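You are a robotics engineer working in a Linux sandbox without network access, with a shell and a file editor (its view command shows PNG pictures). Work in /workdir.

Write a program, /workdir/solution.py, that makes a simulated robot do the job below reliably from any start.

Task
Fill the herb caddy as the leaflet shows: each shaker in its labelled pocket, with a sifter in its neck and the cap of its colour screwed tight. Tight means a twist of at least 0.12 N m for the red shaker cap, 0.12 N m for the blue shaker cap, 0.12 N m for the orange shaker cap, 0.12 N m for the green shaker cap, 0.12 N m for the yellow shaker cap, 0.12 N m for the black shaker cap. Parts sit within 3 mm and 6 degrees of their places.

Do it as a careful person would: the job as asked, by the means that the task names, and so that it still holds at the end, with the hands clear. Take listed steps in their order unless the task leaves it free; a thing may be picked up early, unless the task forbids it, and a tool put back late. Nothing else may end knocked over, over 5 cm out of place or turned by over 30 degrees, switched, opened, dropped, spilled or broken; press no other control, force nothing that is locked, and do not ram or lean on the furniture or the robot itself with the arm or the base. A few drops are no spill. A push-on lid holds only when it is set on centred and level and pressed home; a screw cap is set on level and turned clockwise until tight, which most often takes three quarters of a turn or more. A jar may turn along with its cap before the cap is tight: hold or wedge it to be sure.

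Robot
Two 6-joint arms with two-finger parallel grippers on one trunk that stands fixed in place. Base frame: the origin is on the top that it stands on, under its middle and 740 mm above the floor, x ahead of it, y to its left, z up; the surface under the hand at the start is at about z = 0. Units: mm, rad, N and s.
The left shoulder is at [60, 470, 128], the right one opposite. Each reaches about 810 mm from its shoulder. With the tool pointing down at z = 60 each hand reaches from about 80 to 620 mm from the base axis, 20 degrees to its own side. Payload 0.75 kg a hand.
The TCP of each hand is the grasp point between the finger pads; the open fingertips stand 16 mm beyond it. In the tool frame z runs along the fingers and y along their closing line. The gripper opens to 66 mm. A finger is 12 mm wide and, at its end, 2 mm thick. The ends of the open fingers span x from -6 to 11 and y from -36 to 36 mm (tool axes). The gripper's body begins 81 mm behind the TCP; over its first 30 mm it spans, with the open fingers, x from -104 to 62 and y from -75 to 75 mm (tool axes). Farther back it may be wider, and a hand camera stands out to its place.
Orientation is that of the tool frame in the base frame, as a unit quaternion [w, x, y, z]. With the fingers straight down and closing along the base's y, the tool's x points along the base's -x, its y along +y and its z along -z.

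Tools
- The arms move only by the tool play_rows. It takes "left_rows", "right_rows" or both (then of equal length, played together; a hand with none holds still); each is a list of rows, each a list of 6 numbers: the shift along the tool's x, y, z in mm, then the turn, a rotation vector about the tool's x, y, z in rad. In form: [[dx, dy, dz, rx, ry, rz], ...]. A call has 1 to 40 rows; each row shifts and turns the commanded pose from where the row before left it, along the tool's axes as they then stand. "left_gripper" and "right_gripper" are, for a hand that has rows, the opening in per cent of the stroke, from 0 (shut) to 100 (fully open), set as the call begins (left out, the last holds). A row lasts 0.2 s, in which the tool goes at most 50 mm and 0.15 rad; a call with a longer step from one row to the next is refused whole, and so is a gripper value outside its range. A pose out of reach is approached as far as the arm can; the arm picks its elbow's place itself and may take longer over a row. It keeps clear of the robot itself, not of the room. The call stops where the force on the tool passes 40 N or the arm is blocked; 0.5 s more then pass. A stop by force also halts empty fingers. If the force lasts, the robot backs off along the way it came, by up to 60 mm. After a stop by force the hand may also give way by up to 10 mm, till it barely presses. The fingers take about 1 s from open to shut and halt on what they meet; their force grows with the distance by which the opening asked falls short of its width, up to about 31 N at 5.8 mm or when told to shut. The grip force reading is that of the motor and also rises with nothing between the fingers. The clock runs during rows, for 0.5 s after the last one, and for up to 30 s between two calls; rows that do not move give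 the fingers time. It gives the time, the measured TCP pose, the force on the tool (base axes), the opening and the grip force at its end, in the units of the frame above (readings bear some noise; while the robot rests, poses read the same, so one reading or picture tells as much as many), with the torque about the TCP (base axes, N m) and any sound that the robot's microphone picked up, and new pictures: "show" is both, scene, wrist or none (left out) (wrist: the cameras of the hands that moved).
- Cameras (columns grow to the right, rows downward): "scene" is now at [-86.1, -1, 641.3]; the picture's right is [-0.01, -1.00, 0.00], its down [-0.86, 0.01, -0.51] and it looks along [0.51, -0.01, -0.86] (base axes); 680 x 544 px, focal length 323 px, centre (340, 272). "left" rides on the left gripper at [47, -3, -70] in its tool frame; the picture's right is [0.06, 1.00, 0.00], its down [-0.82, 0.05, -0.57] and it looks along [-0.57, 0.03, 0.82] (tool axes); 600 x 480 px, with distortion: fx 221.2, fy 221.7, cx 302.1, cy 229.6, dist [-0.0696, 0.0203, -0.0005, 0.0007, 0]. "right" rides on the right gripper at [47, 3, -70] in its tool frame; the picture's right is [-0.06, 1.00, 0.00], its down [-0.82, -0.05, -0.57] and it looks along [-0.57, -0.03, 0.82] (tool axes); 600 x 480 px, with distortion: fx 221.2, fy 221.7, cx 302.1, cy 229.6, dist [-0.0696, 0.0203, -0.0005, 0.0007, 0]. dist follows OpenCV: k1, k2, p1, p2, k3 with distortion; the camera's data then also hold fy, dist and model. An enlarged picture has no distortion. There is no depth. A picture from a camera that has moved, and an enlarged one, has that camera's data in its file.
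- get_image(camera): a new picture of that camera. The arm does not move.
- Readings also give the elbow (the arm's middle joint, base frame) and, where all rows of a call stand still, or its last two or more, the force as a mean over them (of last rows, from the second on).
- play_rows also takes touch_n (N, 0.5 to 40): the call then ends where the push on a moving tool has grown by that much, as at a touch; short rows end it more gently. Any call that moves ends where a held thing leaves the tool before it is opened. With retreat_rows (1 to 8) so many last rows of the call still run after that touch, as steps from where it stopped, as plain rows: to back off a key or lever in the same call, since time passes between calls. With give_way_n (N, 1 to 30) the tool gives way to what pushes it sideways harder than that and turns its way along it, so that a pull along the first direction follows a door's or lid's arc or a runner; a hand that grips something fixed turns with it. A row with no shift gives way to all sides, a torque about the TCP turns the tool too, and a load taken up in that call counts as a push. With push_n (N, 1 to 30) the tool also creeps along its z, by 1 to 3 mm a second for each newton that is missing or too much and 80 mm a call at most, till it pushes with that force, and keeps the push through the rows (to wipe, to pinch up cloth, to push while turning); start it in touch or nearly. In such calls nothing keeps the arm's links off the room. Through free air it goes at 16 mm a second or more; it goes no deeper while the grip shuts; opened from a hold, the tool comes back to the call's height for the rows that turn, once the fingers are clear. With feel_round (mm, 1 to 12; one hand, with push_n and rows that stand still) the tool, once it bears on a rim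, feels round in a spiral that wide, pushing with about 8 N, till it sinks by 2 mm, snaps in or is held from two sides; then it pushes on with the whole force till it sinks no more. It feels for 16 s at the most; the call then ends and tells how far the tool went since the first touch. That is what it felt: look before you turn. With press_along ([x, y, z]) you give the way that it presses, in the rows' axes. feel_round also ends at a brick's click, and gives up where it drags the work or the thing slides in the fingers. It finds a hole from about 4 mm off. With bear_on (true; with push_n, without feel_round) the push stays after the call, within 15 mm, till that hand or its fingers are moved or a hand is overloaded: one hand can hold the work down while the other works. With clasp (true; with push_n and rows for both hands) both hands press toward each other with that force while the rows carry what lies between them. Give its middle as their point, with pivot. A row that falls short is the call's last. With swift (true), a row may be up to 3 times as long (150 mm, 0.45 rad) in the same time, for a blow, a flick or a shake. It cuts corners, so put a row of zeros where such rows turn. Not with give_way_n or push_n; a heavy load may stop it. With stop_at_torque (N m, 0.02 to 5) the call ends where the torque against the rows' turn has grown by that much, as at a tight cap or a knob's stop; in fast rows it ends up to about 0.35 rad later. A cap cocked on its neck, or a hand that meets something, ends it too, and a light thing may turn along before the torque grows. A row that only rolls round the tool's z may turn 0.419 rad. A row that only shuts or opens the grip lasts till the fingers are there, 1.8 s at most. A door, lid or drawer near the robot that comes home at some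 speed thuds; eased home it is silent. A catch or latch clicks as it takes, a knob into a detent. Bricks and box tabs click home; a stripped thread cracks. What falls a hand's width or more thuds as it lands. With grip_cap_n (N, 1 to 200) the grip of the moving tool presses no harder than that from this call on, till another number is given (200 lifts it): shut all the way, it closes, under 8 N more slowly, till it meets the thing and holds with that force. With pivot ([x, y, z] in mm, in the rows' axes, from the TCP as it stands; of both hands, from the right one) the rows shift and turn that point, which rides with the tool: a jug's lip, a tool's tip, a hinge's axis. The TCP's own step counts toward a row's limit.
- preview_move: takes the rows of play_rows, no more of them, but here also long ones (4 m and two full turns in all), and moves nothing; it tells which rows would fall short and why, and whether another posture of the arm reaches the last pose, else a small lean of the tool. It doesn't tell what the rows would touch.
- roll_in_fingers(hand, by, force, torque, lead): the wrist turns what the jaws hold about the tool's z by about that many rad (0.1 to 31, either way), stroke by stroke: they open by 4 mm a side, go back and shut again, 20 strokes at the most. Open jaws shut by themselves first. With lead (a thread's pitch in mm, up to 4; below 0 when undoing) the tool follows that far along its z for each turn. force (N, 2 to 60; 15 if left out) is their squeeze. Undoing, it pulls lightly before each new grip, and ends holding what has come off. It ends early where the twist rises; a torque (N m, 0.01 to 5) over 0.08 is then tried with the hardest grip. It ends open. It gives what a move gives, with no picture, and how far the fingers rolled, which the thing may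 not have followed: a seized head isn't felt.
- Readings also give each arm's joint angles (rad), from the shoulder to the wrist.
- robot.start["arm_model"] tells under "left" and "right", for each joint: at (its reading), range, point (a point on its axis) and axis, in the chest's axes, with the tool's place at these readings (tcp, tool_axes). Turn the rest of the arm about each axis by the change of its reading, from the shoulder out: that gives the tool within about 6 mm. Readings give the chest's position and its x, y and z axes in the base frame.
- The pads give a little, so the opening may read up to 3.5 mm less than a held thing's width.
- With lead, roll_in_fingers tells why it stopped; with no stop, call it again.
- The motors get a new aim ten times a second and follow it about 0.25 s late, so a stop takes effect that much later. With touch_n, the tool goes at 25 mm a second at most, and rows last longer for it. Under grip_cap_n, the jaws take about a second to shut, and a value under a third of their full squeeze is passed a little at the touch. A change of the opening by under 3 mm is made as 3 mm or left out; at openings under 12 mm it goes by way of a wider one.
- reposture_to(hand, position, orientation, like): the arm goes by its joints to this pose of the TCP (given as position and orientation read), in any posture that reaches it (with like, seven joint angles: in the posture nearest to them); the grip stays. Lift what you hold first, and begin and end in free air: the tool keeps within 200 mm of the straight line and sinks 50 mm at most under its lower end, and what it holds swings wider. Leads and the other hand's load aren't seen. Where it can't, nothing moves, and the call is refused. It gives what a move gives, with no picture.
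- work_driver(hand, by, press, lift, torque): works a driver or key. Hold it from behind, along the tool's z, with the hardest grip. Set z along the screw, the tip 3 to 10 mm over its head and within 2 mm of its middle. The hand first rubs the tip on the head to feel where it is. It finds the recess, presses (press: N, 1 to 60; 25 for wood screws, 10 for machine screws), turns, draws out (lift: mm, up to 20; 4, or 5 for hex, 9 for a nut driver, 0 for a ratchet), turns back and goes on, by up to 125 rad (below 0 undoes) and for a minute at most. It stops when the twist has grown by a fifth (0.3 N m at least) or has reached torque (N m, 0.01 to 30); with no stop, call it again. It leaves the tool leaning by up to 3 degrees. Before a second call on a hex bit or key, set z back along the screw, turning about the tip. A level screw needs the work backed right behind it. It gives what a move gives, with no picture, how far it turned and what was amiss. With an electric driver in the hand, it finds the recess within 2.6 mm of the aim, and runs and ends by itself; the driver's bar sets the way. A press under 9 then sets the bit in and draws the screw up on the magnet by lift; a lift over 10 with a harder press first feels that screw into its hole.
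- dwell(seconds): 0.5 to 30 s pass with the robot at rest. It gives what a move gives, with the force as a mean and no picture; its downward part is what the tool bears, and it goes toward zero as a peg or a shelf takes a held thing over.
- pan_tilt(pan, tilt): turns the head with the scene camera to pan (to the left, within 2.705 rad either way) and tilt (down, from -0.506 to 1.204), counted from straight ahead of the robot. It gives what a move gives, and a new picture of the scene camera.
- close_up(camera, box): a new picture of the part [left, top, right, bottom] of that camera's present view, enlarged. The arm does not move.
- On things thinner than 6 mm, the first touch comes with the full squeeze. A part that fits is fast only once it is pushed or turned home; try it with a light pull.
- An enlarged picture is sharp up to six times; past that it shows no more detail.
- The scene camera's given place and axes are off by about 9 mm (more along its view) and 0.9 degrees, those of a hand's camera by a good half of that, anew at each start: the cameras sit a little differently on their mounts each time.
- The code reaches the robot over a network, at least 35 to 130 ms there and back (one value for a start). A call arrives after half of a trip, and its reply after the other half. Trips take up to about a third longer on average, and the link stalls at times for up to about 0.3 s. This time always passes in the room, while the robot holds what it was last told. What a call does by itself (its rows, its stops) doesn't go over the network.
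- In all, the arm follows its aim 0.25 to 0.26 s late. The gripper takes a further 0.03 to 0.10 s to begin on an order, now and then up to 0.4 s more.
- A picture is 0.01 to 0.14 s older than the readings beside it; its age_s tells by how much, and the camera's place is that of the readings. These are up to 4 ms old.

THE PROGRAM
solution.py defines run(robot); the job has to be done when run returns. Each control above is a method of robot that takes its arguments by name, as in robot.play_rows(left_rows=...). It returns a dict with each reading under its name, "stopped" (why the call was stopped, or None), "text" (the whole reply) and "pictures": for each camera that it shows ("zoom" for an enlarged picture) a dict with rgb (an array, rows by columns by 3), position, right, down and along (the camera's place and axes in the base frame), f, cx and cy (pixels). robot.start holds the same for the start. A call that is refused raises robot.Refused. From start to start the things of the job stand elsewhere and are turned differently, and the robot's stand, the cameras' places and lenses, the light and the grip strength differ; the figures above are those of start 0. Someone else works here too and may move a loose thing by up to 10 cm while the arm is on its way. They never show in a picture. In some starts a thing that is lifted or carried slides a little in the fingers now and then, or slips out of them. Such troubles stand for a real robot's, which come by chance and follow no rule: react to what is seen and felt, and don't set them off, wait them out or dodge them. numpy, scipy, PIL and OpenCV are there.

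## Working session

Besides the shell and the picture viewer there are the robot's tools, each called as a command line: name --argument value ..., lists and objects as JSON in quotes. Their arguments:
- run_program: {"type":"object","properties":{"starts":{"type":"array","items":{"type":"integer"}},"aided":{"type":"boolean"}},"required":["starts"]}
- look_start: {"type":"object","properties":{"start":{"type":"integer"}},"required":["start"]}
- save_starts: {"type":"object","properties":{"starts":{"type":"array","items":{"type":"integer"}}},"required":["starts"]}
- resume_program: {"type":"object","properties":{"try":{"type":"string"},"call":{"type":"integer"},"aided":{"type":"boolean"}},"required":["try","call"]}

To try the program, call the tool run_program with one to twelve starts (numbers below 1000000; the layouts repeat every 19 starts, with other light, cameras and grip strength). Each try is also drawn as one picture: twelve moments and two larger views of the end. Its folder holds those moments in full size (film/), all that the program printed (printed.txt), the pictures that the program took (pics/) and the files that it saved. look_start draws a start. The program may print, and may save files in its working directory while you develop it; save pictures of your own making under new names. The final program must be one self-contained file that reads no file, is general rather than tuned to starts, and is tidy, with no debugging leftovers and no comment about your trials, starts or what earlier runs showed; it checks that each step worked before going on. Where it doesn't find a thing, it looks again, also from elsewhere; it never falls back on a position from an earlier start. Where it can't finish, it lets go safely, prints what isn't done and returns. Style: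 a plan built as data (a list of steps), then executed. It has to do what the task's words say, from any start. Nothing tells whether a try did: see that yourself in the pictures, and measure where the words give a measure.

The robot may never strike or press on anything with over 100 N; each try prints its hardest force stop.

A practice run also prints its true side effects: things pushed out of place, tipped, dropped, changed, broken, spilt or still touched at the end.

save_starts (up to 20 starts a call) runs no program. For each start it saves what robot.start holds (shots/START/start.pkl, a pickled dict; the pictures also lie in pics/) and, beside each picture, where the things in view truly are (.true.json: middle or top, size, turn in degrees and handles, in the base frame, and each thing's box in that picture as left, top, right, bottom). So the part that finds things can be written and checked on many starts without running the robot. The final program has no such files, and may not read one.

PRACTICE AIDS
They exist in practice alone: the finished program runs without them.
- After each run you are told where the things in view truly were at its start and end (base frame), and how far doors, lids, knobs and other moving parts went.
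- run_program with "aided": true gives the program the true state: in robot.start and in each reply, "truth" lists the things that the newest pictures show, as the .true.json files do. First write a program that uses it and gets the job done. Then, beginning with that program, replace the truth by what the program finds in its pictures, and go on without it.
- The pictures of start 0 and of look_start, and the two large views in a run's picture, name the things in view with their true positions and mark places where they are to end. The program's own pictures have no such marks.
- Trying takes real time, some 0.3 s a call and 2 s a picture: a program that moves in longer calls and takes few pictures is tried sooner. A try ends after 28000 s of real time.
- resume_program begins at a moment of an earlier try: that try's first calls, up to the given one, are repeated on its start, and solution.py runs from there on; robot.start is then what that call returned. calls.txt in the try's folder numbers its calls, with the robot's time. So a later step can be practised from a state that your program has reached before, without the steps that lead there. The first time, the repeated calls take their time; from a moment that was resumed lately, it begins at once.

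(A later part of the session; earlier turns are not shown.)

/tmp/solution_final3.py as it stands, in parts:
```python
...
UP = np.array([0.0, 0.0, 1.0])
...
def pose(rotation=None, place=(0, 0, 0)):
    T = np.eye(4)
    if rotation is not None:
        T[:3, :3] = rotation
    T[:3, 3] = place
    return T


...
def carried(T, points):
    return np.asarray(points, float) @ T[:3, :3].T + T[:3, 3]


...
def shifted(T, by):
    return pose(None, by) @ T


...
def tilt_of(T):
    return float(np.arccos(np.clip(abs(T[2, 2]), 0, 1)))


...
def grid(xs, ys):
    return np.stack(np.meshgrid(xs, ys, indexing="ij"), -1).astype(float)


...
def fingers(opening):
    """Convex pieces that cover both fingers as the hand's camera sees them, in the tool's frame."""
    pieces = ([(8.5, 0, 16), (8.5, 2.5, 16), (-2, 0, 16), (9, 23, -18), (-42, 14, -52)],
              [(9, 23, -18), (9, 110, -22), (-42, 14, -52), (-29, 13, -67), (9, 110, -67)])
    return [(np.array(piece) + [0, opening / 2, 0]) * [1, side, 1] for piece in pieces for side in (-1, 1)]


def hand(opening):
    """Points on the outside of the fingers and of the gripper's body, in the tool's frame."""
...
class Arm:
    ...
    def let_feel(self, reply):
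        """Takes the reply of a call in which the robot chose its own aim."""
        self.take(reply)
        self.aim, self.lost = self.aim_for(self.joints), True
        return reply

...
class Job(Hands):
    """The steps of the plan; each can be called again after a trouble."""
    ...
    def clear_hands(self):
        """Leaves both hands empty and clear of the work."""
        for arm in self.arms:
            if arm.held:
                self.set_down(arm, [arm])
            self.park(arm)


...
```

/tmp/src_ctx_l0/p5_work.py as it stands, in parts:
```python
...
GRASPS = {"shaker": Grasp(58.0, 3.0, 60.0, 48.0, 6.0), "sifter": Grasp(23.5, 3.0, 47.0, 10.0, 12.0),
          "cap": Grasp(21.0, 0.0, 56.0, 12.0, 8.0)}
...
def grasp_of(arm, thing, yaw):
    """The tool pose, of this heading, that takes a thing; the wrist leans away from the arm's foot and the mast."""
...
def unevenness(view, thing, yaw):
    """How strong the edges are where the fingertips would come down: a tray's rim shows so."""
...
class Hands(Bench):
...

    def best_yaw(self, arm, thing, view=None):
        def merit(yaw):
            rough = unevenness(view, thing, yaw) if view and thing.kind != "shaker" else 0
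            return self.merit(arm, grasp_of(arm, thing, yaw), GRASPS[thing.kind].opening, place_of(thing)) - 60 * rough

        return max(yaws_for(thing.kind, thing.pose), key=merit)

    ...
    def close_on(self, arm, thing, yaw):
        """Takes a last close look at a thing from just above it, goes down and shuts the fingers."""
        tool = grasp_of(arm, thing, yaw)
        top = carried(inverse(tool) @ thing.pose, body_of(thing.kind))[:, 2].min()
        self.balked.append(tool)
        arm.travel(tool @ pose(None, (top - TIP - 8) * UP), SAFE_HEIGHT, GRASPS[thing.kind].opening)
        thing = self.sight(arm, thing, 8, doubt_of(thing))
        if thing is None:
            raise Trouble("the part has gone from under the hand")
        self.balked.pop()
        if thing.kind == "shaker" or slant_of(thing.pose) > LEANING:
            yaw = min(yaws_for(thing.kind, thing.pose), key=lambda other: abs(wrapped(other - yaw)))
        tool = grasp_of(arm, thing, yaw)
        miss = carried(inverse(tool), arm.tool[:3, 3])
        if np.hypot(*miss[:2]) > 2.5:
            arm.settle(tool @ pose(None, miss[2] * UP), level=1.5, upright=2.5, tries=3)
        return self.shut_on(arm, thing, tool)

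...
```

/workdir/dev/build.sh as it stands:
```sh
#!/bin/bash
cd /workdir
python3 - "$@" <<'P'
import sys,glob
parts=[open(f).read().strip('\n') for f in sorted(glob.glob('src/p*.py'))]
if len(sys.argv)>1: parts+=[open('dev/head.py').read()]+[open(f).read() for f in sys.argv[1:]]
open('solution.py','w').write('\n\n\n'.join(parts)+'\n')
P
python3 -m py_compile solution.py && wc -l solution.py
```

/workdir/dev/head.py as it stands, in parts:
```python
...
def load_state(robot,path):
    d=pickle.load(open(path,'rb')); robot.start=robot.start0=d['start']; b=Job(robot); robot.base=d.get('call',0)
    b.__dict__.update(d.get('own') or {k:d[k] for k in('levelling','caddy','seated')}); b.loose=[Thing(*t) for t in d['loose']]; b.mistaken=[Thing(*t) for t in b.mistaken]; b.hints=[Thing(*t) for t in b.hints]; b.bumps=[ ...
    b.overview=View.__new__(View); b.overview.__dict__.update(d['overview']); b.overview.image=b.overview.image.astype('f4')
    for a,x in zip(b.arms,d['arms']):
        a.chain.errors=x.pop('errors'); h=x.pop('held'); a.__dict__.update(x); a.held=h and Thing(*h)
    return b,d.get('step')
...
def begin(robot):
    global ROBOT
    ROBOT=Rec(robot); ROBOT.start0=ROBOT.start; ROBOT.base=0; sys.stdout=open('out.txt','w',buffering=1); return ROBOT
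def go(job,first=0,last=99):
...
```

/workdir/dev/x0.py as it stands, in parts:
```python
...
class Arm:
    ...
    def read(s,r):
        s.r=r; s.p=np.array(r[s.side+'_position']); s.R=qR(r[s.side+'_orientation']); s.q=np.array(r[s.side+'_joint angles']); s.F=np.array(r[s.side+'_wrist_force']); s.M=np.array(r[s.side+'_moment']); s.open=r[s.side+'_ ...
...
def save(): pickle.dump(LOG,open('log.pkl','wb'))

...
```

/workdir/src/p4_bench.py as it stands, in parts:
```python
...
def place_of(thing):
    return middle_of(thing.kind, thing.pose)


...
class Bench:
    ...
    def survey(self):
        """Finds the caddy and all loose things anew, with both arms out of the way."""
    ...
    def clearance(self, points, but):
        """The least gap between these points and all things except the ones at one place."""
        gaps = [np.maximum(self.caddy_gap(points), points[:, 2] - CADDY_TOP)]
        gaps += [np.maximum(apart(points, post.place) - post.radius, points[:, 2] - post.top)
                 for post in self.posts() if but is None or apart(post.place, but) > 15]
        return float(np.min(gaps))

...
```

```bash
cd /workdir && python3 - <<'P'
from PIL import Image
import glob
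d='runs/076_start515/pics/'
names=['115_zoom','128_zoom','134_zoom','137_zoom','139_zoom','160_zoom','162_zoom','252_zoom']
fs=[d+n+'.png' for n in names]+sorted(glob.glob(d+'2[5-9]*.png'))[-2:]+sorted(glob.glob('runs/076_start515/film/*.png'))[10:12]
print(fs)
W=Image.new('RGB',(1600,1050))
for i,f in enumerate(fs):
    im=Image.open(f).convert('RGB'); im.thumbnail((400,350)); W.paste(im,((i%4)*400,(i//4)*350))
W.save('/tmp/m515.png')
P
ls runs/076_start515/film; cat dev/head.py; cat dev/full.py; cat dev/z11.py
```

```text
['runs/076_start515/pics/115_zoom.png', 'runs/076_start515/pics/128_zoom.png', 'runs/076_start515/pics/134_zoom.png', 'runs/076_start515/pics/137_zoom.png', 'runs/076_start515/pics/139_zoom.png', 'runs/076_start515/pics/160_zoom.png', 'runs/076_start515/pics/162_zoom.png', 'runs/076_start515/pics/252_zoom.png', 'runs/076_start515/pics/254_zoom.png', 'runs/076_start515/pics/256_zoom.png', 'runs/076_start515/film/10_440s.png', 'runs/076_start515/film/11_522s.png']
00_0s.png
01_25s.png
02_53s.png
03_78s.png
04_106s.png
05_134s.png
06_172s.png
07_224s.png
08_284s.png
09_367s.png
10_440s.png
11_522s.png
# ---- dev only
import sys, pickle, time as _time
np.set_printoptions(precision=1, suppress=True, linewidth=200)
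class Rec:
    def __init__(s, robot):
        s._r=robot; s.start=robot.start; s.Refused=robot.Refused; s.n=0; s.truth=robot.start.get('truth'); s.t=0; s.log=open('moves.txt','w',buffering=1); s.jl=open('joints.pkl','wb')
    def __getattr__(s,name):
        f=getattr(s._r,name)
        def g(**k):
            if s.n>1800: raise SystemExit('call cap')
            r=f(**k); s.n+=1
            if name in('get_image','close_up') and k['camera']!='scene' and s.n<40:
                print('keys',[a for a in r if 'joint' in a],file=s.log)
            if r.get('truth'):
                s.truth=r['truth']
            s.t=r.get('time',s.t)
            side=k.get('hand') or ('left' if 'left_rows' in k else 'right' if 'right_rows' in k else None)
            if side and name!='preview_move':
                rows=k.get(side+'_rows',[]); o={a:b for a,b in k.items() if not a.endswith('_rows') and a not in('hand','position','orientation','like')}
                snd=[(a,b) for a,b in r.items() if 'sound' in a or 'heard' in a]
                print(s.n,s.t,name[:4],side,len(rows),o,r[side+'_position'],'q7',r[side+'_joint angles'][6],'F',r[side+'_wrist_force'],'Mz',r[side+'_moment'][2],'op',r[side+'_opening'],r[side+'_grasp_force'],r['stopped'] or '',snd or '',file=s.log)
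                if 'feel_round' in k: print('    FEEL',s.n,[l for l in r['text'].split('\n') if 'touch' in l or 'felt' in l][:1])
                if r['stopped'] and 'stop_at_torque' not in k or snd: print('    !!',s.n,r['stopped'],snd)
            return r
        return g
def tr(robot,name): return [t for t in (robot.truth or []) if name in t['name']]
def deg(a): return np.round(np.degrees(a),2)
def ps(T): return '%s y%.1f t%.1f'%(T[:3,3],np.degrees(yaw_of(T)),np.degrees(tilt_of(T)))
def err(a,T): return np.round(way_between(T,a.tool)*[1,1,1,57.3,57.3,57.3],1)
def dump_state(b,name,step=None):
    robot=ROBOT
    d={k:v for k,v in b.__dict__.items() if k not in('robot','arms','loose','overview')}; d['mistaken']=[tuple(t) for t in d['mistaken']]; d['hints']=[tuple(t) for t in d['hints']]; d['bumps']=[tuple(t) for t in d['bumps']]
    d=dict(own=d,step=step,call=robot.n+robot.base,start={k:v for k,v in robot.start0.items() if k!='truth'},loose=[tuple(t) for t in b.loose],overview=b.overview and {**b.overview.__dict__,'maps':{},'image':b.overview.image.astype('f2')},
           arms=[dict(errors=a.chain.errors,aim=a.aim,lag=a.lag,lost=a.lost,held=a.held and tuple(a.held),gains=a.gains,joints=a.joints,opening=a.opening) for a in b.arms])
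    pickle.dump(d,open(name+'.pkl','wb'))
def load_state(robot,path):
    d=pickle.load(open(path,'rb')); robot.start=robot.start0=d['start']; b=Job(robot); robot.base=d.get('call',0)
    b.__dict__.update(d.get('own') or {k:d[k] for k in('levelling','caddy','seated')}); b.loose=[Thing(*t) for t in d['loose']]; b.mistaken=[Thing(*t) for t in b.mistaken]; b.hints=[Thing(*t) for t in b.hints]; b.bumps=[Post(*t) for t in b.bumps]
    b.overview=View.__new__(View); b.overview.__dict__.update(d['overview']); b.overview.image=b.overview.image.astype('f4')
    for a,x in zip(b.arms,d['arms']):
        a.chain.errors=x.pop('errors'); h=x.pop('held'); a.__dict__.update(x); a.held=h and Thing(*h)
    return b,d.get('step')
def _save_fit(view,kind,colour,guess,within,doubt,f):
    pickle.dump(dict(kind=kind,colour=colour,guess=guess,within=within,doubt=doubt,fit=f and tuple(f),view={**view.__dict__,'maps':{},'image':view.image.clip(0,255).astype('u1'),'clear':view.clear.astype('u1')}),open('fit_%04d_%s.pkl'%(ROBOT.n,kind),'wb'))
def _wrap():
    global find_near,find_tipped,find_held,find_fallen
    inner4=find_fallen
    def find_fallen(view,kind,colour,low,high,doubt,foot=2.0,guess=None):
        F=inner4(view,kind,colour,low,high,doubt,foot,guess)
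        if high[0]-low[0]<70 and (kind!='cap' or F and slant_of(F[0].pose)>1 and F[0].seen>.7): print('        fallen',[(str(middle_of(kind,f.pose)),'%.0f s%.2f n%d'%(np.degrees(slant_of(f.pose)),f.seen,f.count)) for f in F[:2]])
        return F
    inner3=find_held
    def find_held(view,kind,colour,guess,tool,trust):
        f=inner3(view,kind,colour,guess,tool,trust)
        print('      see',kind,colour,'w8','NONE' if f is None else '%s s%.2f n%d'%(way_between(guess,f.pose)*[1,1,1,57.3,57.3,57.3],f.seen,f.count),'#%d'%ROBOT.n)
        if f is None or f.seen<.62 or np.linalg.norm(way_between(guess,f.pose)[:3])>3: _save_fit(view,kind,colour,guess,8,None,f)
        return f
    inner=find_near; inner2=find_tipped; last=[None]
    def find_tipped(view,kind,colour,guess,within,doubt):
        f=inner2(view,kind,colour,guess,within,doubt)
        if f is not last[0]: print('        tipped','%s s%.2f n%d'%(way_between(guess,f.pose)*[1,1,1,57.3,57.3,57.3],f.seen,f.count))
        return f
    def find_near(view,kind,colour,guess,within,doubt):
        f=last[0]=inner(view,kind,colour,guess,within,doubt)
        if kind!='caddy' or f is None:
            print('      see',kind,colour,'w%d'%within,'NONE' if f is None else '%s s%.2f n%d'%(way_between(guess,f.pose)*[1,1,1,57.3,57.3,57.3],f.seen,f.count),'#%d'%ROBOT.n)
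            if f is None or f.seen<.62 or np.linalg.norm(way_between(guess,f.pose)[:3])>(3 if within<10 else 12): _save_fit(view,kind,colour,guess,within,doubt,f)
        return f
    def trace_(cls,name,after=None,when=None):
        fn=getattr(cls,name)
        def w(self,*a,**k):
            if when and not when(self): return fn(self,*a,**k)
            n=ROBOT.n; old=copy.copy(self.__dict__); r=fn(self,*a,**k)
            print('   ',name,after(self,old,r,*a) if after else '','#%d-%d'%(n,ROBOT.n)); return r
        setattr(cls,name,w)
    trace_(Bench,'check_caddy',lambda s,o,r,a:way_between(o['caddy'],s.caddy)[[0,1,2,5]]*[1,1,1,57.3])
    trace_(Bench,'seek_caddy',lambda s,o,r,a:ps(s.caddy))
    trace_(Bench,'check_held',lambda s,o,r,a,*k:ps(a.held.pose)+' p%.0f'%np.degrees(pitch_of(a.held.pose)))
    trace_(Hands,'search',lambda s,o,r:s.missing(),lambda s:s.missing())
    trace_(Bench,'gather',lambda s,o,r,*a:(s.missing(),[(t.kind,t.colour,str(place_of(t)),round(np.degrees(slant_of(t.pose)))) for t in s.hints if s.is_new(t,s.mistaken)]))
    trace_(Bench,'survey',lambda s,o,r:(s.missing(),[(t.kind,t.colour,str(place_of(t)),round(np.degrees(slant_of(t.pose)))) for t in s.loose if slant_of(t.pose)>.04]))
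    trace_(Bench,'examine',lambda s,o,r,a,t:r[0] and (str(place_of(r[0])),'slant %.0f'%np.degrees(slant_of(r[0].pose))))
    trace_(Hands,'turning_place',lambda s,o,r,a:r)
    trace_(Hands,'touch_down',lambda s,o,r,a,t:(str(place_of(r)),'slant %.0f'%np.degrees(slant_of(r.pose)),'pitch %.0f'%np.degrees(pitch_of(a.held.pose)),str(err(a,t))))
    trace_(Hands,'pick',lambda s,o,r,a,t:(a.side,t.kind,t.colour,ps(t.pose),a.opening))
    trace_(Hands,'set_down',lambda s,o,r,*a:ps(r.pose))
    trace_(Job,'best_slide',lambda s,o,r,p:(r,s.reach_to(np.array([s.pocket(c)[:3,3] for c in POCKETS])).max(),s.reach_to(np.array([s.pocket(c)[:3,3]+r for c in POCKETS])).max()))
    trace_(Job,'lower',lambda s,o,r,a,p,y:(r,str(way_between(p,a.tool@a.held.pose)[:5]*[1,1,1,57,57]),'r%.0f'%a.chain.radius(p[:3,3])))
    trace_(Arm,'dip',lambda s,o,r,d:('%.1f'%d,str((s.tool-s.chain.true_pose(o['joints']))[:3,3]),s.reply[s.side+'_wrist_force']))
    trace_(Job,'twist',lambda s,o,r,a,c:('TIGHT' if c in s.tight else 'loose','%.2f'%a.wrist))
    trace_(Job,'confirm',lambda s,o,r,a,k,c:ps(inverse(s.pocket(c))@r))
_wrap()
def _wrap2():
    inner=Arm.rows
    def rows(self,rows,opening=None,**o):
        before=self.joints.copy(); r=inner(self,rows,opening,**o); s=self.side
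        pickle.dump(dict(n=ROBOT.n,side=s,aim=self.aim.copy(),before=before,joints=self.joints.copy(),lag=self.lag.copy(),lost=self.lost,held=self.held and self.held.kind,rows=len(rows),o=o,stopped=r['stopped'],
            F=r[s+'_wrist_force'],M=r[s+'_moment'],J=self.chain.forward(self.joints)[1],T=self.chain.forward(self.joints)[0],raw=np.array(r[s+'_joint angles'])[JOINTS],read=read_pose(r,s),Traw=self.chain.forward(np.array(r[s+'_joint angles'])[JOINTS])[0],elbow=r[s+'_elbow']),ROBOT.jl); ROBOT.jl.flush()
        return r
    Arm.rows=rows
_wrap2()
def begin(robot):
    global ROBOT
    ROBOT=Rec(robot); ROBOT.start0=ROBOT.start; ROBOT.base=0; sys.stdout=open('out.txt','w',buffering=1); return ROBOT
def go(job,first=0,last=99):
    t0=_time.time()
    for i,step in list(enumerate(PLAN))[first:last]:
        print('STEP',i,step.words,'call',ROBOT.n+ROBOT.base,'t',ROBOT.t,'real %.0f'%(_time.time()-t0))
        if i: dump_state(job,'state_%02d'%i,i)
        if not carry_out(job,step):
            print('FAILED',step.words); carry_out(job,PLAN[-1]); return
        if i==0: print('  caddy',ps(job.caddy),'loose',len(job.loose))
    dump_state(job,'state_end',i+1); print('DONE call',ROBOT.n+ROBOT.base,'t',ROBOT.t,'real %.0f'%(_time.time()-t0))
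def run(robot):
    robot=begin(robot); go(Job(robot))
def misplace(job,kind,colour,where,told):
    where=at_height(where,0); arm=job.nearer_arm(where)
    thing=min([t for t in job.loose if t[:2]==(kind,colour)],key=lambda t:arm.chain.radius(place_of(t)))
    for k in range(3):
        try:
            job.pick(arm,thing); place=standing(where); yaw=job.carry(arm,place,22); job.check_held(arm)
            thing=job.touch_down(arm,job.holding(arm,place,yaw)); job.let_go(arm); break
        except Trouble as e:
            print('MISPLACE trouble',e); job.recover(True); return
    print('MISPLACED',kind,colour,where)
    if told is not None: job.loose.append(thing._replace(pose=standing(at_height(told,0))))
    else:
        for a in job.arms: a.last_place=None
def run(robot):
    reply=robot.start; robot=begin(robot); job,first=load_state(robot,'/workdir/runs/074_start504/state_05.pkl')
    r=robot.dwell(seconds=0.5)
    for arm in job.arms: arm.let_feel({**r,'stopped':None})
    job.seated={}; job.loose.append(Thing('shaker','orange',standing((130.5,-85.4,0))))
    go(job,4,5)
    misplace(job,'shaker','red',(50,-80),(130,-85)); go(job,5,6)
    misplace(job,'shaker','green',(-20,170),None); go(job,6,7)
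    misplace(job,'shaker','blue',(10,290),(95,270)); go(job,7,8)
    job.clear_hands()
```

View /tmp/m515.png

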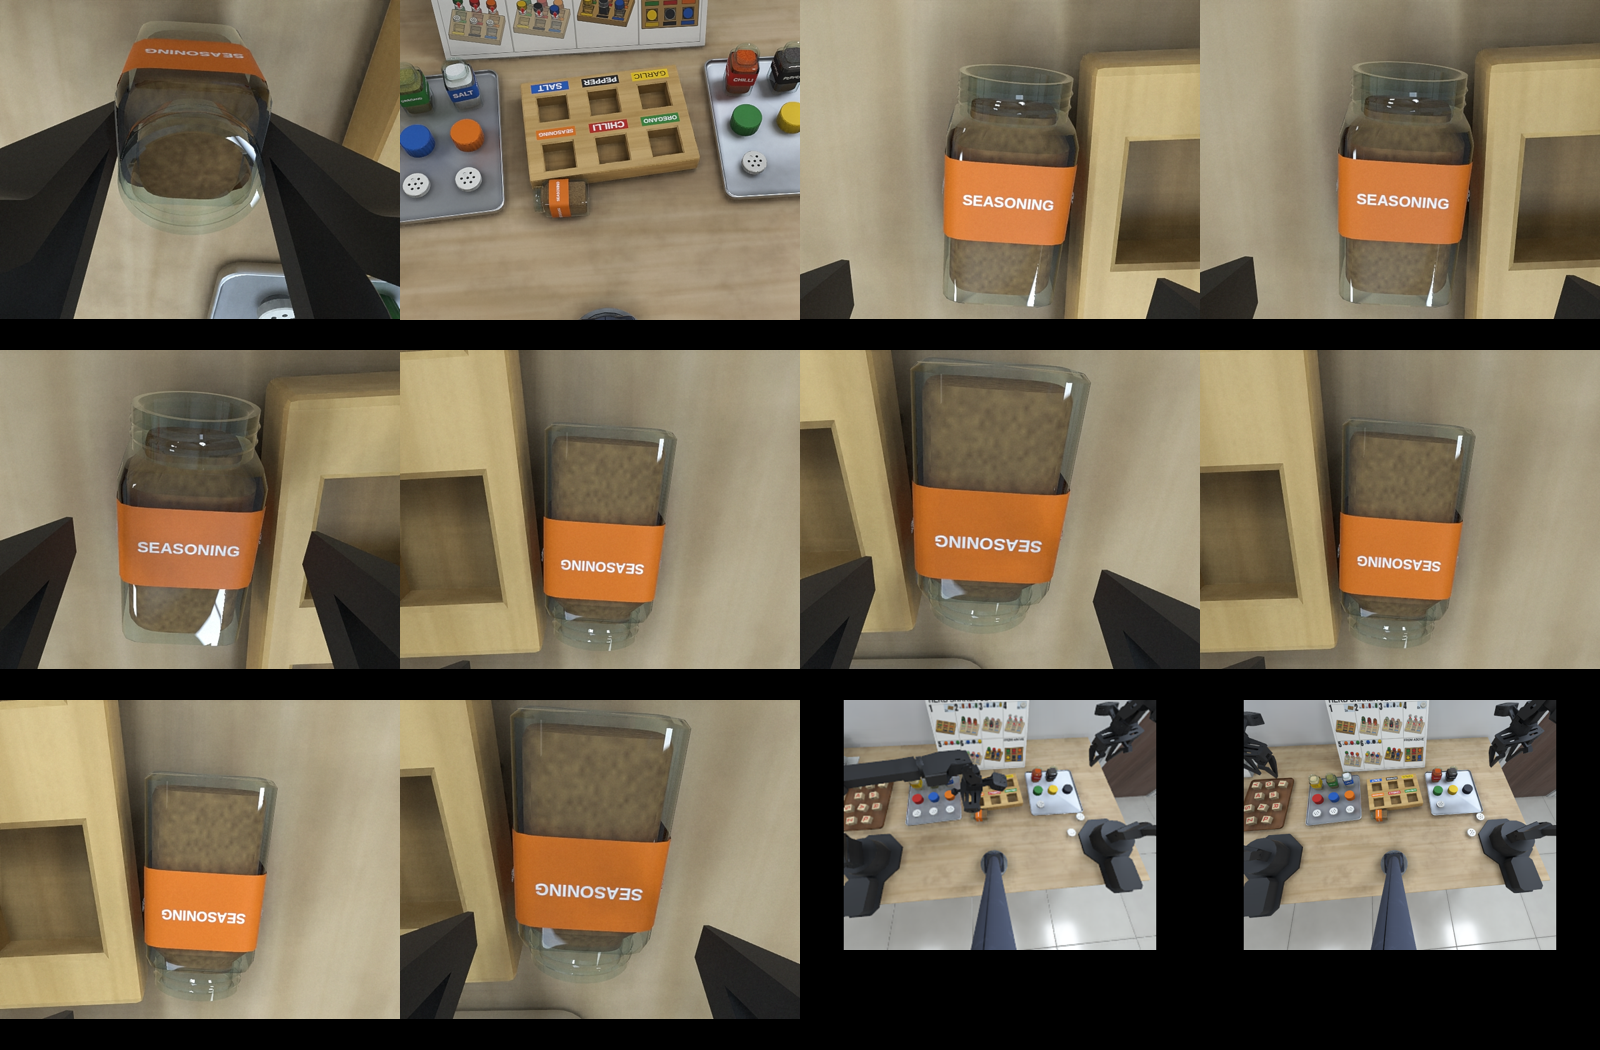

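```bash
cd /workdir && python3 - <<'P'
f='src/p5_work.py'
s=open(f).read()
def sub(old,new,n=1):
    global s
    assert s.count(old)==n,(old,s.count(old)); s=s.replace(old,new)
sub('''    def best_yaw(self, arm, thing, view=None):
        def merit(yaw):
            rough = unevenness(view, thing, yaw) if view and thing.kind != "shaker" else 0
            return self.merit(arm, grasp_of(arm, thing, yaw), GRASPS[thing.kind].opening, place_of(thing)) - 60 * rough
''','''    def taking(self, arm, thing, yaw):
        """The tool pose that takes a thing; where room is short, a lying shaker is pinched higher or farther along."""
        tool = grasp_of(arm, thing, yaw)
        if thing.kind != "shaker" or tilt_of(thing.pose) < 0.9:
            return tool
        points = carried(tool, hand(GRASPS["shaker"].opening))
        shifts = grid((0, -15, -30), np.arange(0, 28, 1.5)).reshape(-1, 2) @ [thing.pose[:3, 2], UP]
        return shifted(tool, max(shifts, key=lambda shift: (
            min(self.clearance(points + shift, place_of(thing)), 1.0) - 0.03 * np.linalg.norm(shift))))

    def best_yaw(self, arm, thing, view=None):
        def merit(yaw):
            tool = self.taking(arm, thing, yaw)
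            rough = unevenness(view, thing, yaw) if view and thing.kind != "shaker" else 0
            return self.merit(arm, tool, GRASPS[thing.kind].opening, place_of(thing)) - 60 * rough
''')
sub('''shuts the fingers."""
        tool = grasp_of(arm, thing, yaw)''','''shuts the fingers."""
        tool = self.taking(arm, thing, yaw)''')
sub('''        tool = grasp_of(arm, thing, yaw)
        miss =''','''        tool = self.taking(arm, thing, yaw)
        miss =''')
open(f,'w').write(s)
P
cat > dev/z12.py <<'P'
def run(robot):
    robot=begin(robot); job=Job(robot); go(job,0,4)
P
dev/build.sh dev/z12.py
```

```text
2393 solution.py
```

run_program --starts '[515]'

```text
start 515: the program ran to its end; ended at 93 s after 58 calls; force stops 0; side effects: none; picture: runs/077_start515/film.png
truly, at the start (base frame, mm): bamboo herb caddy middle [330.0, -21.0, 17.0], turned 95.0 degrees; garlic shaker middle [394.0, 333.0, 41.0], turned -91.0 degrees; white sifter middle [248.0, 324.0, 11.0], turned -86.0 degrees; oregano shaker middle [398.0, 261.0, 41.0], turned -82.0 degrees; white sifter middle [252.0, 252.0, 11.0], turned -86.0 degrees; salt shaker middle [403.0, 189.0, 41.0], turned -78.0 degrees; white sifter middle [257.0, 181.0, 11.0], turned -86.0 degrees; chilli shaker middle [400.0, -230.0, 41.0], turned -96.0 degrees; white sifter middle [254.0, -229.0, 11.0], turned -91.0 degrees; pepper shaker middle [400.0, -302.0, 41.0], turned -87.0 degrees; white sifter middle [108.0, -336.0, 7.0], turned -40.0 degrees; seasoning shaker middle [399.0, -374.0, 41.0], turned -83.0 degrees; white sifter middle [179.0, -395.0, 7.0], turned -80.0 degrees; red shaker cap middle [321.0, 329.0, 15.0], turned -86.0 degrees; blue shaker cap middle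 [325.0, 257.0, 15.0], turned -86.0 degrees; orange shaker cap middle [330.0, 185.0, 15.0], turned -86.0 degrees
truly, at the end (base frame, mm): bamboo herb caddy middle [330.0, -21.0, 17.0], turned 95.0 degrees; garlic shaker middle [394.0, 333.0, 41.0], turned -91.0 degrees; white sifter middle [248.0, 324.0, 11.0], turned -86.0 degrees; oregano shaker middle [398.0, 261.0, 41.0], turned -82.0 degrees; white sifter middle [252.0, 252.0, 11.0], turned -86.0 degrees; salt shaker middle [403.0, 189.0, 41.0], turned -78.0 degrees; white sifter middle [257.0, 181.0, 11.0], turned -86.0 degrees; chilli shaker middle [400.0, -230.0, 41.0], turned -96.0 degrees; white sifter middle [254.0, -229.0, 11.0], turned -91.0 degrees; pepper shaker middle [400.0, -302.0, 41.0], turned -87.0 degrees; white sifter middle [108.0, -336.0, 7.0], turned -40.0 degrees; seasoning shaker middle [399.0, -374.0, 41.0], turned -83.0 degrees; white sifter middle [179.0, -395.0, 7.0], turned -80.0 degrees; red shaker cap middle [321.0, 329.0, 15.0], turned -86.0 degrees; blue shaker cap middle [325.0, 257.0, 15.0], turned -86.0 degrees; orange shaker cap middle [330.0, 185.0, 15.0], turned -86.0 degrees
```

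```bash
cd /workdir && ls runs/077_start515; cat > dev/z13.py <<'P'
def run(robot):
    reply=robot.start; robot=begin(robot); job,first=load_state(robot,'/workdir/runs/077_start515/state_end.pkl')
    r=robot.dwell(seconds=0.5)
    for arm in job.arms: arm.let_feel({**r,'stopped':None})
    job.survey()
    go(job,4,5)
    job.clear_hands()
P
dev/build.sh dev/z13.py
```

```text
calls.txt
film
film.png
joints.pkl
moves.txt
out.txt
pics
printed.txt
solution.py
state_01.pkl
state_02.pkl
state_03.pkl
state_end.pkl
2398 solution.py
```

resume_program --try "076_start515" --call 103

```text
start 515: the program ran to its end; ended at 299 s after 68 calls; force stops 0; side effects: none; picture: runs/078_start515/film.png
truly, at the start (base frame, mm): bamboo herb caddy middle [330.0, -21.0, 17.0], turned 95.0 degrees; garlic shaker middle [394.0, 333.0, 41.0], turned -91.0 degrees; white sifter middle [248.0, 324.0, 11.0], turned -86.0 degrees; oregano shaker middle [398.0, 261.0, 41.0], turned -82.0 degrees; white sifter middle [252.0, 252.0, 11.0], turned -86.0 degrees; salt shaker middle [403.0, 189.0, 41.0], turned -78.0 degrees; white sifter middle [257.0, 181.0, 11.0], turned -86.0 degrees; chilli shaker middle [400.0, -230.0, 41.0], turned -96.0 degrees; white sifter middle [254.0, -229.0, 11.0], turned -91.0 degrees; pepper shaker middle [400.0, -302.0, 41.0], turned -87.0 degrees; white sifter middle [108.0, -336.0, 7.0], turned -40.0 degrees; seasoning shaker middle [399.0, -374.0, 41.0], turned -83.0 degrees; white sifter middle [179.0, -395.0, 7.0], turned -80.0 degrees; red shaker cap middle [321.0, 329.0, 15.0], turned -86.0 degrees; blue shaker cap middle [325.0, 257.0, 15.0], turned -86.0 degrees; orange shaker cap middle [330.0, 185.0, 15.0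], turned -86.0 degrees
truly, at the end (base frame, mm): bamboo herb caddy middle [331.0, -21.0, 17.0], turned 95.0 degrees; garlic shaker middle [394.0, 333.0, 41.0], turned -91.0 degrees; white sifter middle [248.0, 324.0, 11.0], turned -86.0 degrees; oregano shaker middle [398.0, 261.0, 41.0], turned -82.0 degrees; white sifter middle [252.0, 252.0, 11.0], turned -86.0 degrees; salt shaker middle [403.0, 189.0, 41.0], turned -78.0 degrees; white sifter middle [257.0, 181.0, 11.0], turned -86.0 degrees; chilli shaker middle [400.0, -230.0, 41.0], turned -96.0 degrees; white sifter middle [254.0, -229.0, 11.0], turned -91.0 degrees; pepper shaker middle [400.0, -302.0, 41.0], turned -87.0 degrees; white sifter middle [108.0, -336.0, 7.0], turned -40.0 degrees; seasoning shaker middle [275.0, 50.0, 49.0], turned 95.0 degrees; white sifter middle [179.0, -395.0, 7.0], turned -80.0 degrees; red shaker cap middle [321.0, 329.0, 15.0], turned -86.0 degrees; blue shaker cap middle [325.0, 257.0, 15.0], turned -86.0 degrees; orange shaker cap middle [330.0, 185.0, 15.0], turned -86.0 degrees
```

```bash
cd /workdir && d=$(ls -d runs/078*); cat $d/out.txt | cut -c1-220; sed -n 1,60p $d/moves.txt | cut -c1-200
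```

```text
    gather ([('shaker', 'orange')], [('shaker', 'orange', '[ 395.9 -377.6   38.9]', 0), ('shaker', 'orange', '[210.4  47.6  25.6]', 89), ('shaker', 'orange', '[ 532.7 -151.7   57.7]', 46), ('shaker', 'orange', '[ 550.7 -
    survey ([('shaker', 'orange')], []) #1-5
STEP 4 stand the orange shaker in its pocket call 63 t 173.2 real 0
      see shaker orange w20 NONE #8
        fallen []
    examine None #7-8
      see shaker orange w20 NONE #13
        fallen [('[210.8  46.6  22.2]', '89 s0.91 n75'), ('[210.8  46.6  22.2]', '89 s0.91 n75')]
    examine ('[210.8  46.6  22.2]', 'slant 89') #12-13
    search [] #5-13
      see shaker orange w20 NONE #15
        fallen [('[210.8  46.6  21.7]', '89 s0.91 n75'), ('[210.8  46.7  21.8]', '89 s0.90 n74')]
    examine ('[210.8  46.6  21.7]', 'slant 89') #14-15
      see shaker orange w8 [ 0.1 -0.1  0.2  0.1 -0.7  0.1] s0.79 n64 #17
      see shaker orange w8 [-0.3  0.1  0.4 -0.  -0.  -0.3] s0.83 n52 #22
    check_held [-43.9  -0.3  31.1] y-179.7 t89.1 p89 #21-22
    pick ('left', 'shaker', 'orange', '[209.7   9.6  21.7] y88.3 t89.3', 39.1) #13-22
    turning_place (array([ 60., 180.,   0.]), -3.141592653589793) #22-22
      see shaker orange w8 [-0.   0.5  0.2  0.3  0.  -0.5] s0.86 n54 #25
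    check_held [-44.1  -0.5  31.4] y-179.5 t89.1 p89 #24-25
    touch_down ('[ 59.8 177.9  21.3]', 'slant 90', 'pitch 89', '[-0.3 -2.   1.4 -0.2 -0.1  0.1]') #26-28
      see shaker orange w8 [-1.2 -0.1  0.7 -0.1 -0.1 -0.1] s0.81 n38 #36
    check_held [-30.9   0.1  43.5] y-179.9 t40.1 p40 #35-36
    touch_down ('[ 58.2 178.8  37.1]', 'slant 0', 'pitch 40', '[-1.8 -1.1  0.7 -0.4  0.   0.2]') #37-39
    set_down [ 58.2 178.6   0. ] y0.1 t0.0 #22-42
      see shaker orange w20 [ 0.9  1.2  1.7 -0.1 -0.1 -0.3] s0.83 n94 #45
    examine ('[ 59.1 179.9  38.7]', 'slant 0') #44-45
      see shaker orange w8 [-0.4  0.3  0.4 -0.1 -0.1 -0.3] s0.88 n99 #47
      see shaker orange w8 [ 0.1 -0.8 -0.  -0.1 -0.  -0.1] s0.86 n66 #52
    check_held [ 2.7  0.1 57.9] y-89.9 t0.1 p0 #51-52
    pick ('left', 'shaker', 'orange', '[ 58.2 178.6   0. ] y0.1 t0.0', 41.2) #42-52
    check_caddy [-1.  -0.4 -0.2 -0. ] #55-56
      see shaker orange w8 [-0.1  0.6  0.1 -0.1 -0.1  0.4] s0.69 n53 #57
    check_held [ 2.8  0.1 57.8] y-90.4 t0.2 p-0 #56-57
    dip ('10.3', '[-0.7 -0.1 -9.9]', [-2.5, 3.7, -0.4]) #58-59
    dip ('6.5', '[-0.4  0.  -2.7]', [-3.1, 7.4, 2.6]) #60-61
    lower (True, '[ 0.  -0.9  0.8  0.1  0.2]', 'r471') #57-61
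      see shaker orange w10 [ 0.1 -0.5 -0.6 -0.1 -0.  -0. ] s0.84 n95 #66
    confirm [-0.5 -0.1 -0.6] y90.0 t0.1 #64-66
DONE call 124 t 289.2 real 107
6 191.2 repo right 0 {} [299.7, -393.8, 220.0] q7 0.007 F [-0.9, 0.3, -0.9] Mz -0.01 op 66.1 0.2  
7 194.8 play right 15 {'right_gripper': 90.9090909090909} [398.8, -370.6, 130.8] q7 -1.424 F [-6.2, -1.2, -0.8] Mz 0.02 op 60.0 0.0  
keys []
9 195.9 repo right 0 {} [399.0, -370.6, 131.0] q7 -1.424 F [-1.9, -0.7, -1.7] Mz 0.0 op 60.0 0.1  
10 199.9 play right 17 {} [303.8, -394.5, 222.5] q7 -0.007 F [5.6, 0.7, 1.1] Mz -0.01 op 60.0 0.0  
11 201.0 repo left 0 {} [297.9, 402.5, 223.2] q7 -0.028 F [-3.2, 1.4, -0.4] Mz 0.01 op 13.0 0.1  
12 204.6 play left 15 {'left_gripper': 90.9090909090909} [211.1, 62.7, 135.0] q7 -0.384 F [-2.6, 8.7, -1.7] Mz 0.03 op 60.3 0.1  
keys []
14 210.3 play left 2 {'left_gripper': 90.9090909090909} [213.3, 61.0, 134.5] q7 -0.394 F [-3.8, 7.6, -1.6] Mz 0.05 op 60.3 0.0  
keys []
16 218.4 play left 3 {'left_gripper': 90.9090909090909} [213.6, 59.3, 71.1] q7 -0.4 F [-0.7, -2.1, 2.9] Mz -0.03 op 60.3 0.0  
keys []
18 219.9 play left 3 {} [213.1, 58.7, 55.6] q7 -0.4 F [0.8, -0.4, 3.4] Mz -0.07 op 60.3 0.0  
19 221.7 play left 1 {'left_gripper': 0.0} [213.6, 58.7, 55.3] q7 -0.391 F [0.6, -0.4, 6.7] Mz -0.02 op 39.1 32.9  
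20 222.9 play left 3 {} [213.5, 59.9, 66.4] q7 -0.393 F [0.3, 0.2, -6.6] Mz -0.02 op 39.1 32.7  
21 223.8 repo left 0 {} [214.5, 59.2, 66.5] q7 -0.393 F [1.8, -3.5, -0.4] Mz -0.02 op 39.1 32.6  
keys []
23 227.7 play left 12 {} [123.6, 111.2, 88.9] q7 -1.042 F [1.7, -8.1, -2.4] Mz -0.05 op 39.1 33.1  
24 230.4 play left 10 {} [70.7, 186.3, 74.8] q7 -1.62 F [0.3, 0.7, 2.1] Mz 0.01 op 39.1 32.9  
keys []
26 232.6 play left 6 {} [70.2, 185.1, 66.9] q7 -1.635 F [-0.3, -2.0, 3.0] Mz -0.02 op 39.1 32.5  
27 233.8 play left 3 {} [70.3, 183.3, 57.2] q7 -1.635 F [0.5, -1.4, 1.9] Mz 0.0 op 39.1 32.6  
28 235.3 play left 4 {} [69.9, 182.9, 55.2] q7 -1.635 F [-0.8, 3.1, 21.0] Mz -0.03 op 39.1 32.8  
29 236.3 play left 2 {} [70.0, 182.9, 55.3] q7 -1.639 F [-0.7, 3.5, -1.8] Mz -0.06 op 39.1 32.9  
30 237.3 play left 1 {'left_gripper': 69.84848484848484} [70.0, 182.7, 55.4] q7 -1.637 F [0.8, 3.7, -1.8] Mz -0.04 op 46.1 0.0  
31 241.2 play left 16 {} [79.3, 176.8, 35.4] q7 -2.571 F [-3.5, 4.7, 2.0] Mz 0.01 op 46.1 0.0  
32 242.2 play left 2 {} [78.9, 177.1, 31.9] q7 -2.574 F [0.8, 2.1, 2.4] Mz -0.07 op 46.1 0.2  
33 243.3 play left 2 {} [79.3, 176.9, 32.7] q7 -2.573 F [0.9, 0.1, -5.3] Mz 0.06 op 46.1 0.1  
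34 244.8 play left 1 {'left_gripper': 0.0} [79.5, 176.8, 32.9] q7 -2.573 F [1.7, -1.6, -0.3] Mz -0.01 op 41.2 32.9  
35 246.1 play left 3 {} [80.4, 176.8, 46.2] q7 -2.541 F [-0.3, 0.0, -6.1] Mz 0.13 op 41.2 33.0  
keys []
37 250.6 play left 18 {} [59.3, 188.7, 67.7] q7 -0.792 F [2.6, 4.4, -0.7] Mz -0.04 op 41.2 32.9  
38 251.9 play left 3 {} [59.2, 187.9, 58.3] q7 -0.775 F [-1.9, -1.5, 1.6] Mz 0.12 op 41.2 32.8  
39 253.3 play left 4 {} [59.5, 186.9, 55.4] q7 -0.757 F [-3.6, 5.7, 17.1] Mz 0.08 op 41.2 33.2  
40 254.3 play left 2 {} [59.5, 186.9, 55.5] q7 -0.757 F [1.6, 2.1, -2.2] Mz -0.08 op 41.2 32.9  
41 255.4 play left 1 {'left_gripper': 82.12121212121212} [59.0, 187.4, 55.3] q7 -0.757 F [0.0, -0.4, -1.6] Mz 0.01 op 54.2 0.1  
42 257.2 play left 6 {} [58.5, 188.4, 132.9] q7 -0.925 F [-0.2, -0.7, -4.8] Mz -0.14 op 54.2 0.0  
43 258.1 repo left 0 {} [58.1, 188.8, 132.8] q7 -0.929 F [0.0, -1.2, -1.4] Mz -0.02 op 54.2 0.0  
44 262.1 play left 17 {'left_gripper': 90.9090909090909} [60.0, 181.9, 136.3] q7 -0.017 F [-0.3, -1.9, -2.2] Mz -0.07 op 60.3 0.0  
46 263.5 play left 2 {'left_gripper': 90.9090909090909} [61.2, 182.5, 101.0] q7 -0.016 F [-0.3, -0.1, 3.4] Mz 0.02 op 60.3 0.2  
48 265.6 play left 6 {} [60.7, 182.2, 61.9] q7 -0.028 F [0.0, -0.6, 3.0] Mz -0.06 op 60.3 0.1  
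49 267.4 play left 1 {'left_gripper': 0.0} [60.8, 182.5, 61.2] q7 -0.031 F [0.2, -1.2, 6.5] Mz -0.04 op 41.2 32.6  
50 268.6 play left 3 {} [60.6, 184.1, 75.8] q7 -0.035 F [-0.2, -1.5, -6.8] Mz -0.06 op 41.2 32.7  
51 269.4 repo left 0 {} [60.5, 184.2, 76.0] q7 -0.035 F [-0.5, 1.5, -3.4] Mz 0.02 op 41.2 33.3  
53 273.2 play left 14 {} [130.3, 142.0, 92.4] q7 0.885 F [-1.7, 4.2, -1.6] Mz -0.03 op 41.2 32.4  
54 276.5 play left 13 {} [213.5, 95.4, 112.1] q7 1.941 F [-3.5, 7.2, -1.4] Mz -0.05 op 41.2 32.7  
55 279.4 play left 11 {} [273.6, 58.4, 112.1] q7 2.728 F [-4.1, 9.1, -2.3] Mz 0.02 op 41.2 32.9  
58 281.2 play left 3 {} [273.5, 56.0, 98.8] q7 2.728 F [1.5, -1.0, 1.5] Mz -0.01 op 41.2 33.2  
59 282.4 play left 3 {} [272.9, 56.0, 89.0] q7 2.728 F [-2.5, 3.7, -0.4] Mz 0.0 op 41.2 33.0  
60 283.8 play left 4 {} [274.1, 55.3, 75.8] q7 2.724 F [0.6, -1.1, 2.4] Mz 0.02 op 41.2 33.0  
61 285.1 play left 3 {} [273.7, 55.3, 73.1] q7 2.724 F [-3.1, 7.4, 2.6] Mz -0.01 op 41.2 32.8  
62 286.1 play left 2 {} [273.9, 55.1, 73.1] q7 2.724 F [2.3, -4.1, -0.9] Mz 0.0 op 41.2 32.9  
63 287.6 play left 1 {'left_gripper': 82.12121212121212} [273.8, 55.3, 73.2] q7 2.724 F [-2.5, 4.2, -1.2] Mz 0.0 op 54.2 0.2  
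64 289.2 play left 5 {} [273.5, 56.2, 135.6] q7 2.728 F [-1.3, -0.7, -5.6] Mz -0.05 op 54.2 0.1  
67 290.6 repo left 0 {} [273.6, 55.9, 136.1] q7 2.728 F [2.3, -4.3, 0.7] Mz 0.01 op 54.2 0.0  
68 298.6 play left 37 {} [302.1, 399.8, 226.1] q7 -0.019 F [6.4, -2.0, 2.0] Mz 0.02 op 54.2 0.1  
```

```bash
cd /workdir && ls -lt dev | head -40; grep -l "SLIP\|DROP\|drop" dev/*.py | head -20
```

```text
total 740
-rw-r--r-- 1 agent agent    276 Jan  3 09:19 z13.py
-rw-r--r-- 1 agent agent     68 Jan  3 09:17 z12.py
-rw-r--r-- 1 agent agent 111714 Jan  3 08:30 solution_final3.py
-rw-r--r-- 1 agent agent   1256 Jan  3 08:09 z11.py
-rw-r--r-- 1 agent agent     87 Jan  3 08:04 z10.py
-rw-r--r-- 1 agent agent   1450 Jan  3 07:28 fr2.py
-rw-r--r-- 1 agent agent   1136 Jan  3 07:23 fr.py
-rw-r--r-- 1 agent agent   1516 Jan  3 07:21 z9.py
-rw-r--r-- 1 agent agent    464 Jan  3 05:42 z8.py
-rw-r--r-- 1 agent agent    265 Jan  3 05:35 z7.py
-rw-r--r-- 1 agent agent    760 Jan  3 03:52 z6.py
-rw-r--r-- 1 agent agent   2089 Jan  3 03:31 z5.py
-rw-r--r-- 1 agent agent    681 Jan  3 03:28 z4.py
-rw-r--r-- 1 agent agent   1007 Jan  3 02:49 z3.py
-rw-r--r-- 1 agent agent   2025 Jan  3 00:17 z1.py
-rw-r--r-- 1 agent agent    761 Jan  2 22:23 y3.py
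-rw-r--r-- 1 agent agent   1426 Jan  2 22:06 y2.py
-rw-r--r-- 1 agent agent    942 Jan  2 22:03 fill.py
-rw-r--r-- 1 agent agent   1248 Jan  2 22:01 slides.py
-rw-r--r-- 1 agent agent   1346 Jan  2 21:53 offs.py
-rw-r--r-- 1 agent agent   1070 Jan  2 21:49 y1.py
-rw-r--r-- 1 agent agent    775 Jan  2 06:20 e21.py
-rw-r--r-- 1 agent agent    706 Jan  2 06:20 tw2.py
-rw-r--r-- 1 agent agent    884 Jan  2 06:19 tw.py
-rw-r--r-- 1 agent agent    538 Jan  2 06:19 chk.py
-rw-r--r-- 1 agent agent   8990 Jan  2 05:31 head.py
-rw-r--r-- 1 agent agent   1190 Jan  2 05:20 fx.py
-rw-r--r-- 1 agent agent    964 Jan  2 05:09 x1.py
-rw-r--r-- 1 agent agent    440 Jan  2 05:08 vr2.py
-rw-r--r-- 1 agent agent   1324 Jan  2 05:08 vr.py
-rw-r--r-- 1 agent agent    487 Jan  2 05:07 pr.py
-rw-r--r-- 1 agent agent    980 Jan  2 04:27 e20.py
-rw-r--r-- 1 agent agent    291 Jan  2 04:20 e19.py
-rw-r--r-- 1 agent agent    888 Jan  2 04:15 va.py
-rw-r--r-- 1 agent agent   1327 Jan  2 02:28 s1.py
-rw-r--r-- 1 agent agent   1932 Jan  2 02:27 cmpb.py
-rw-r--r-- 1 agent agent   1005 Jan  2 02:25 fb2.py
-rw-r--r-- 1 agent agent   1087 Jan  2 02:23 ud.py
-rw-r--r-- 1 agent agent    783 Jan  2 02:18 fc.py
dev/d1.py
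dev/d2.py
dev/d3.py
dev/d4.py
dev/d5.py
dev/d6.py
dev/d7.py
dev/e12.py
dev/e14.py
dev/e18.py
dev/e19.py
dev/e20.py
dev/solution_final3.py
```

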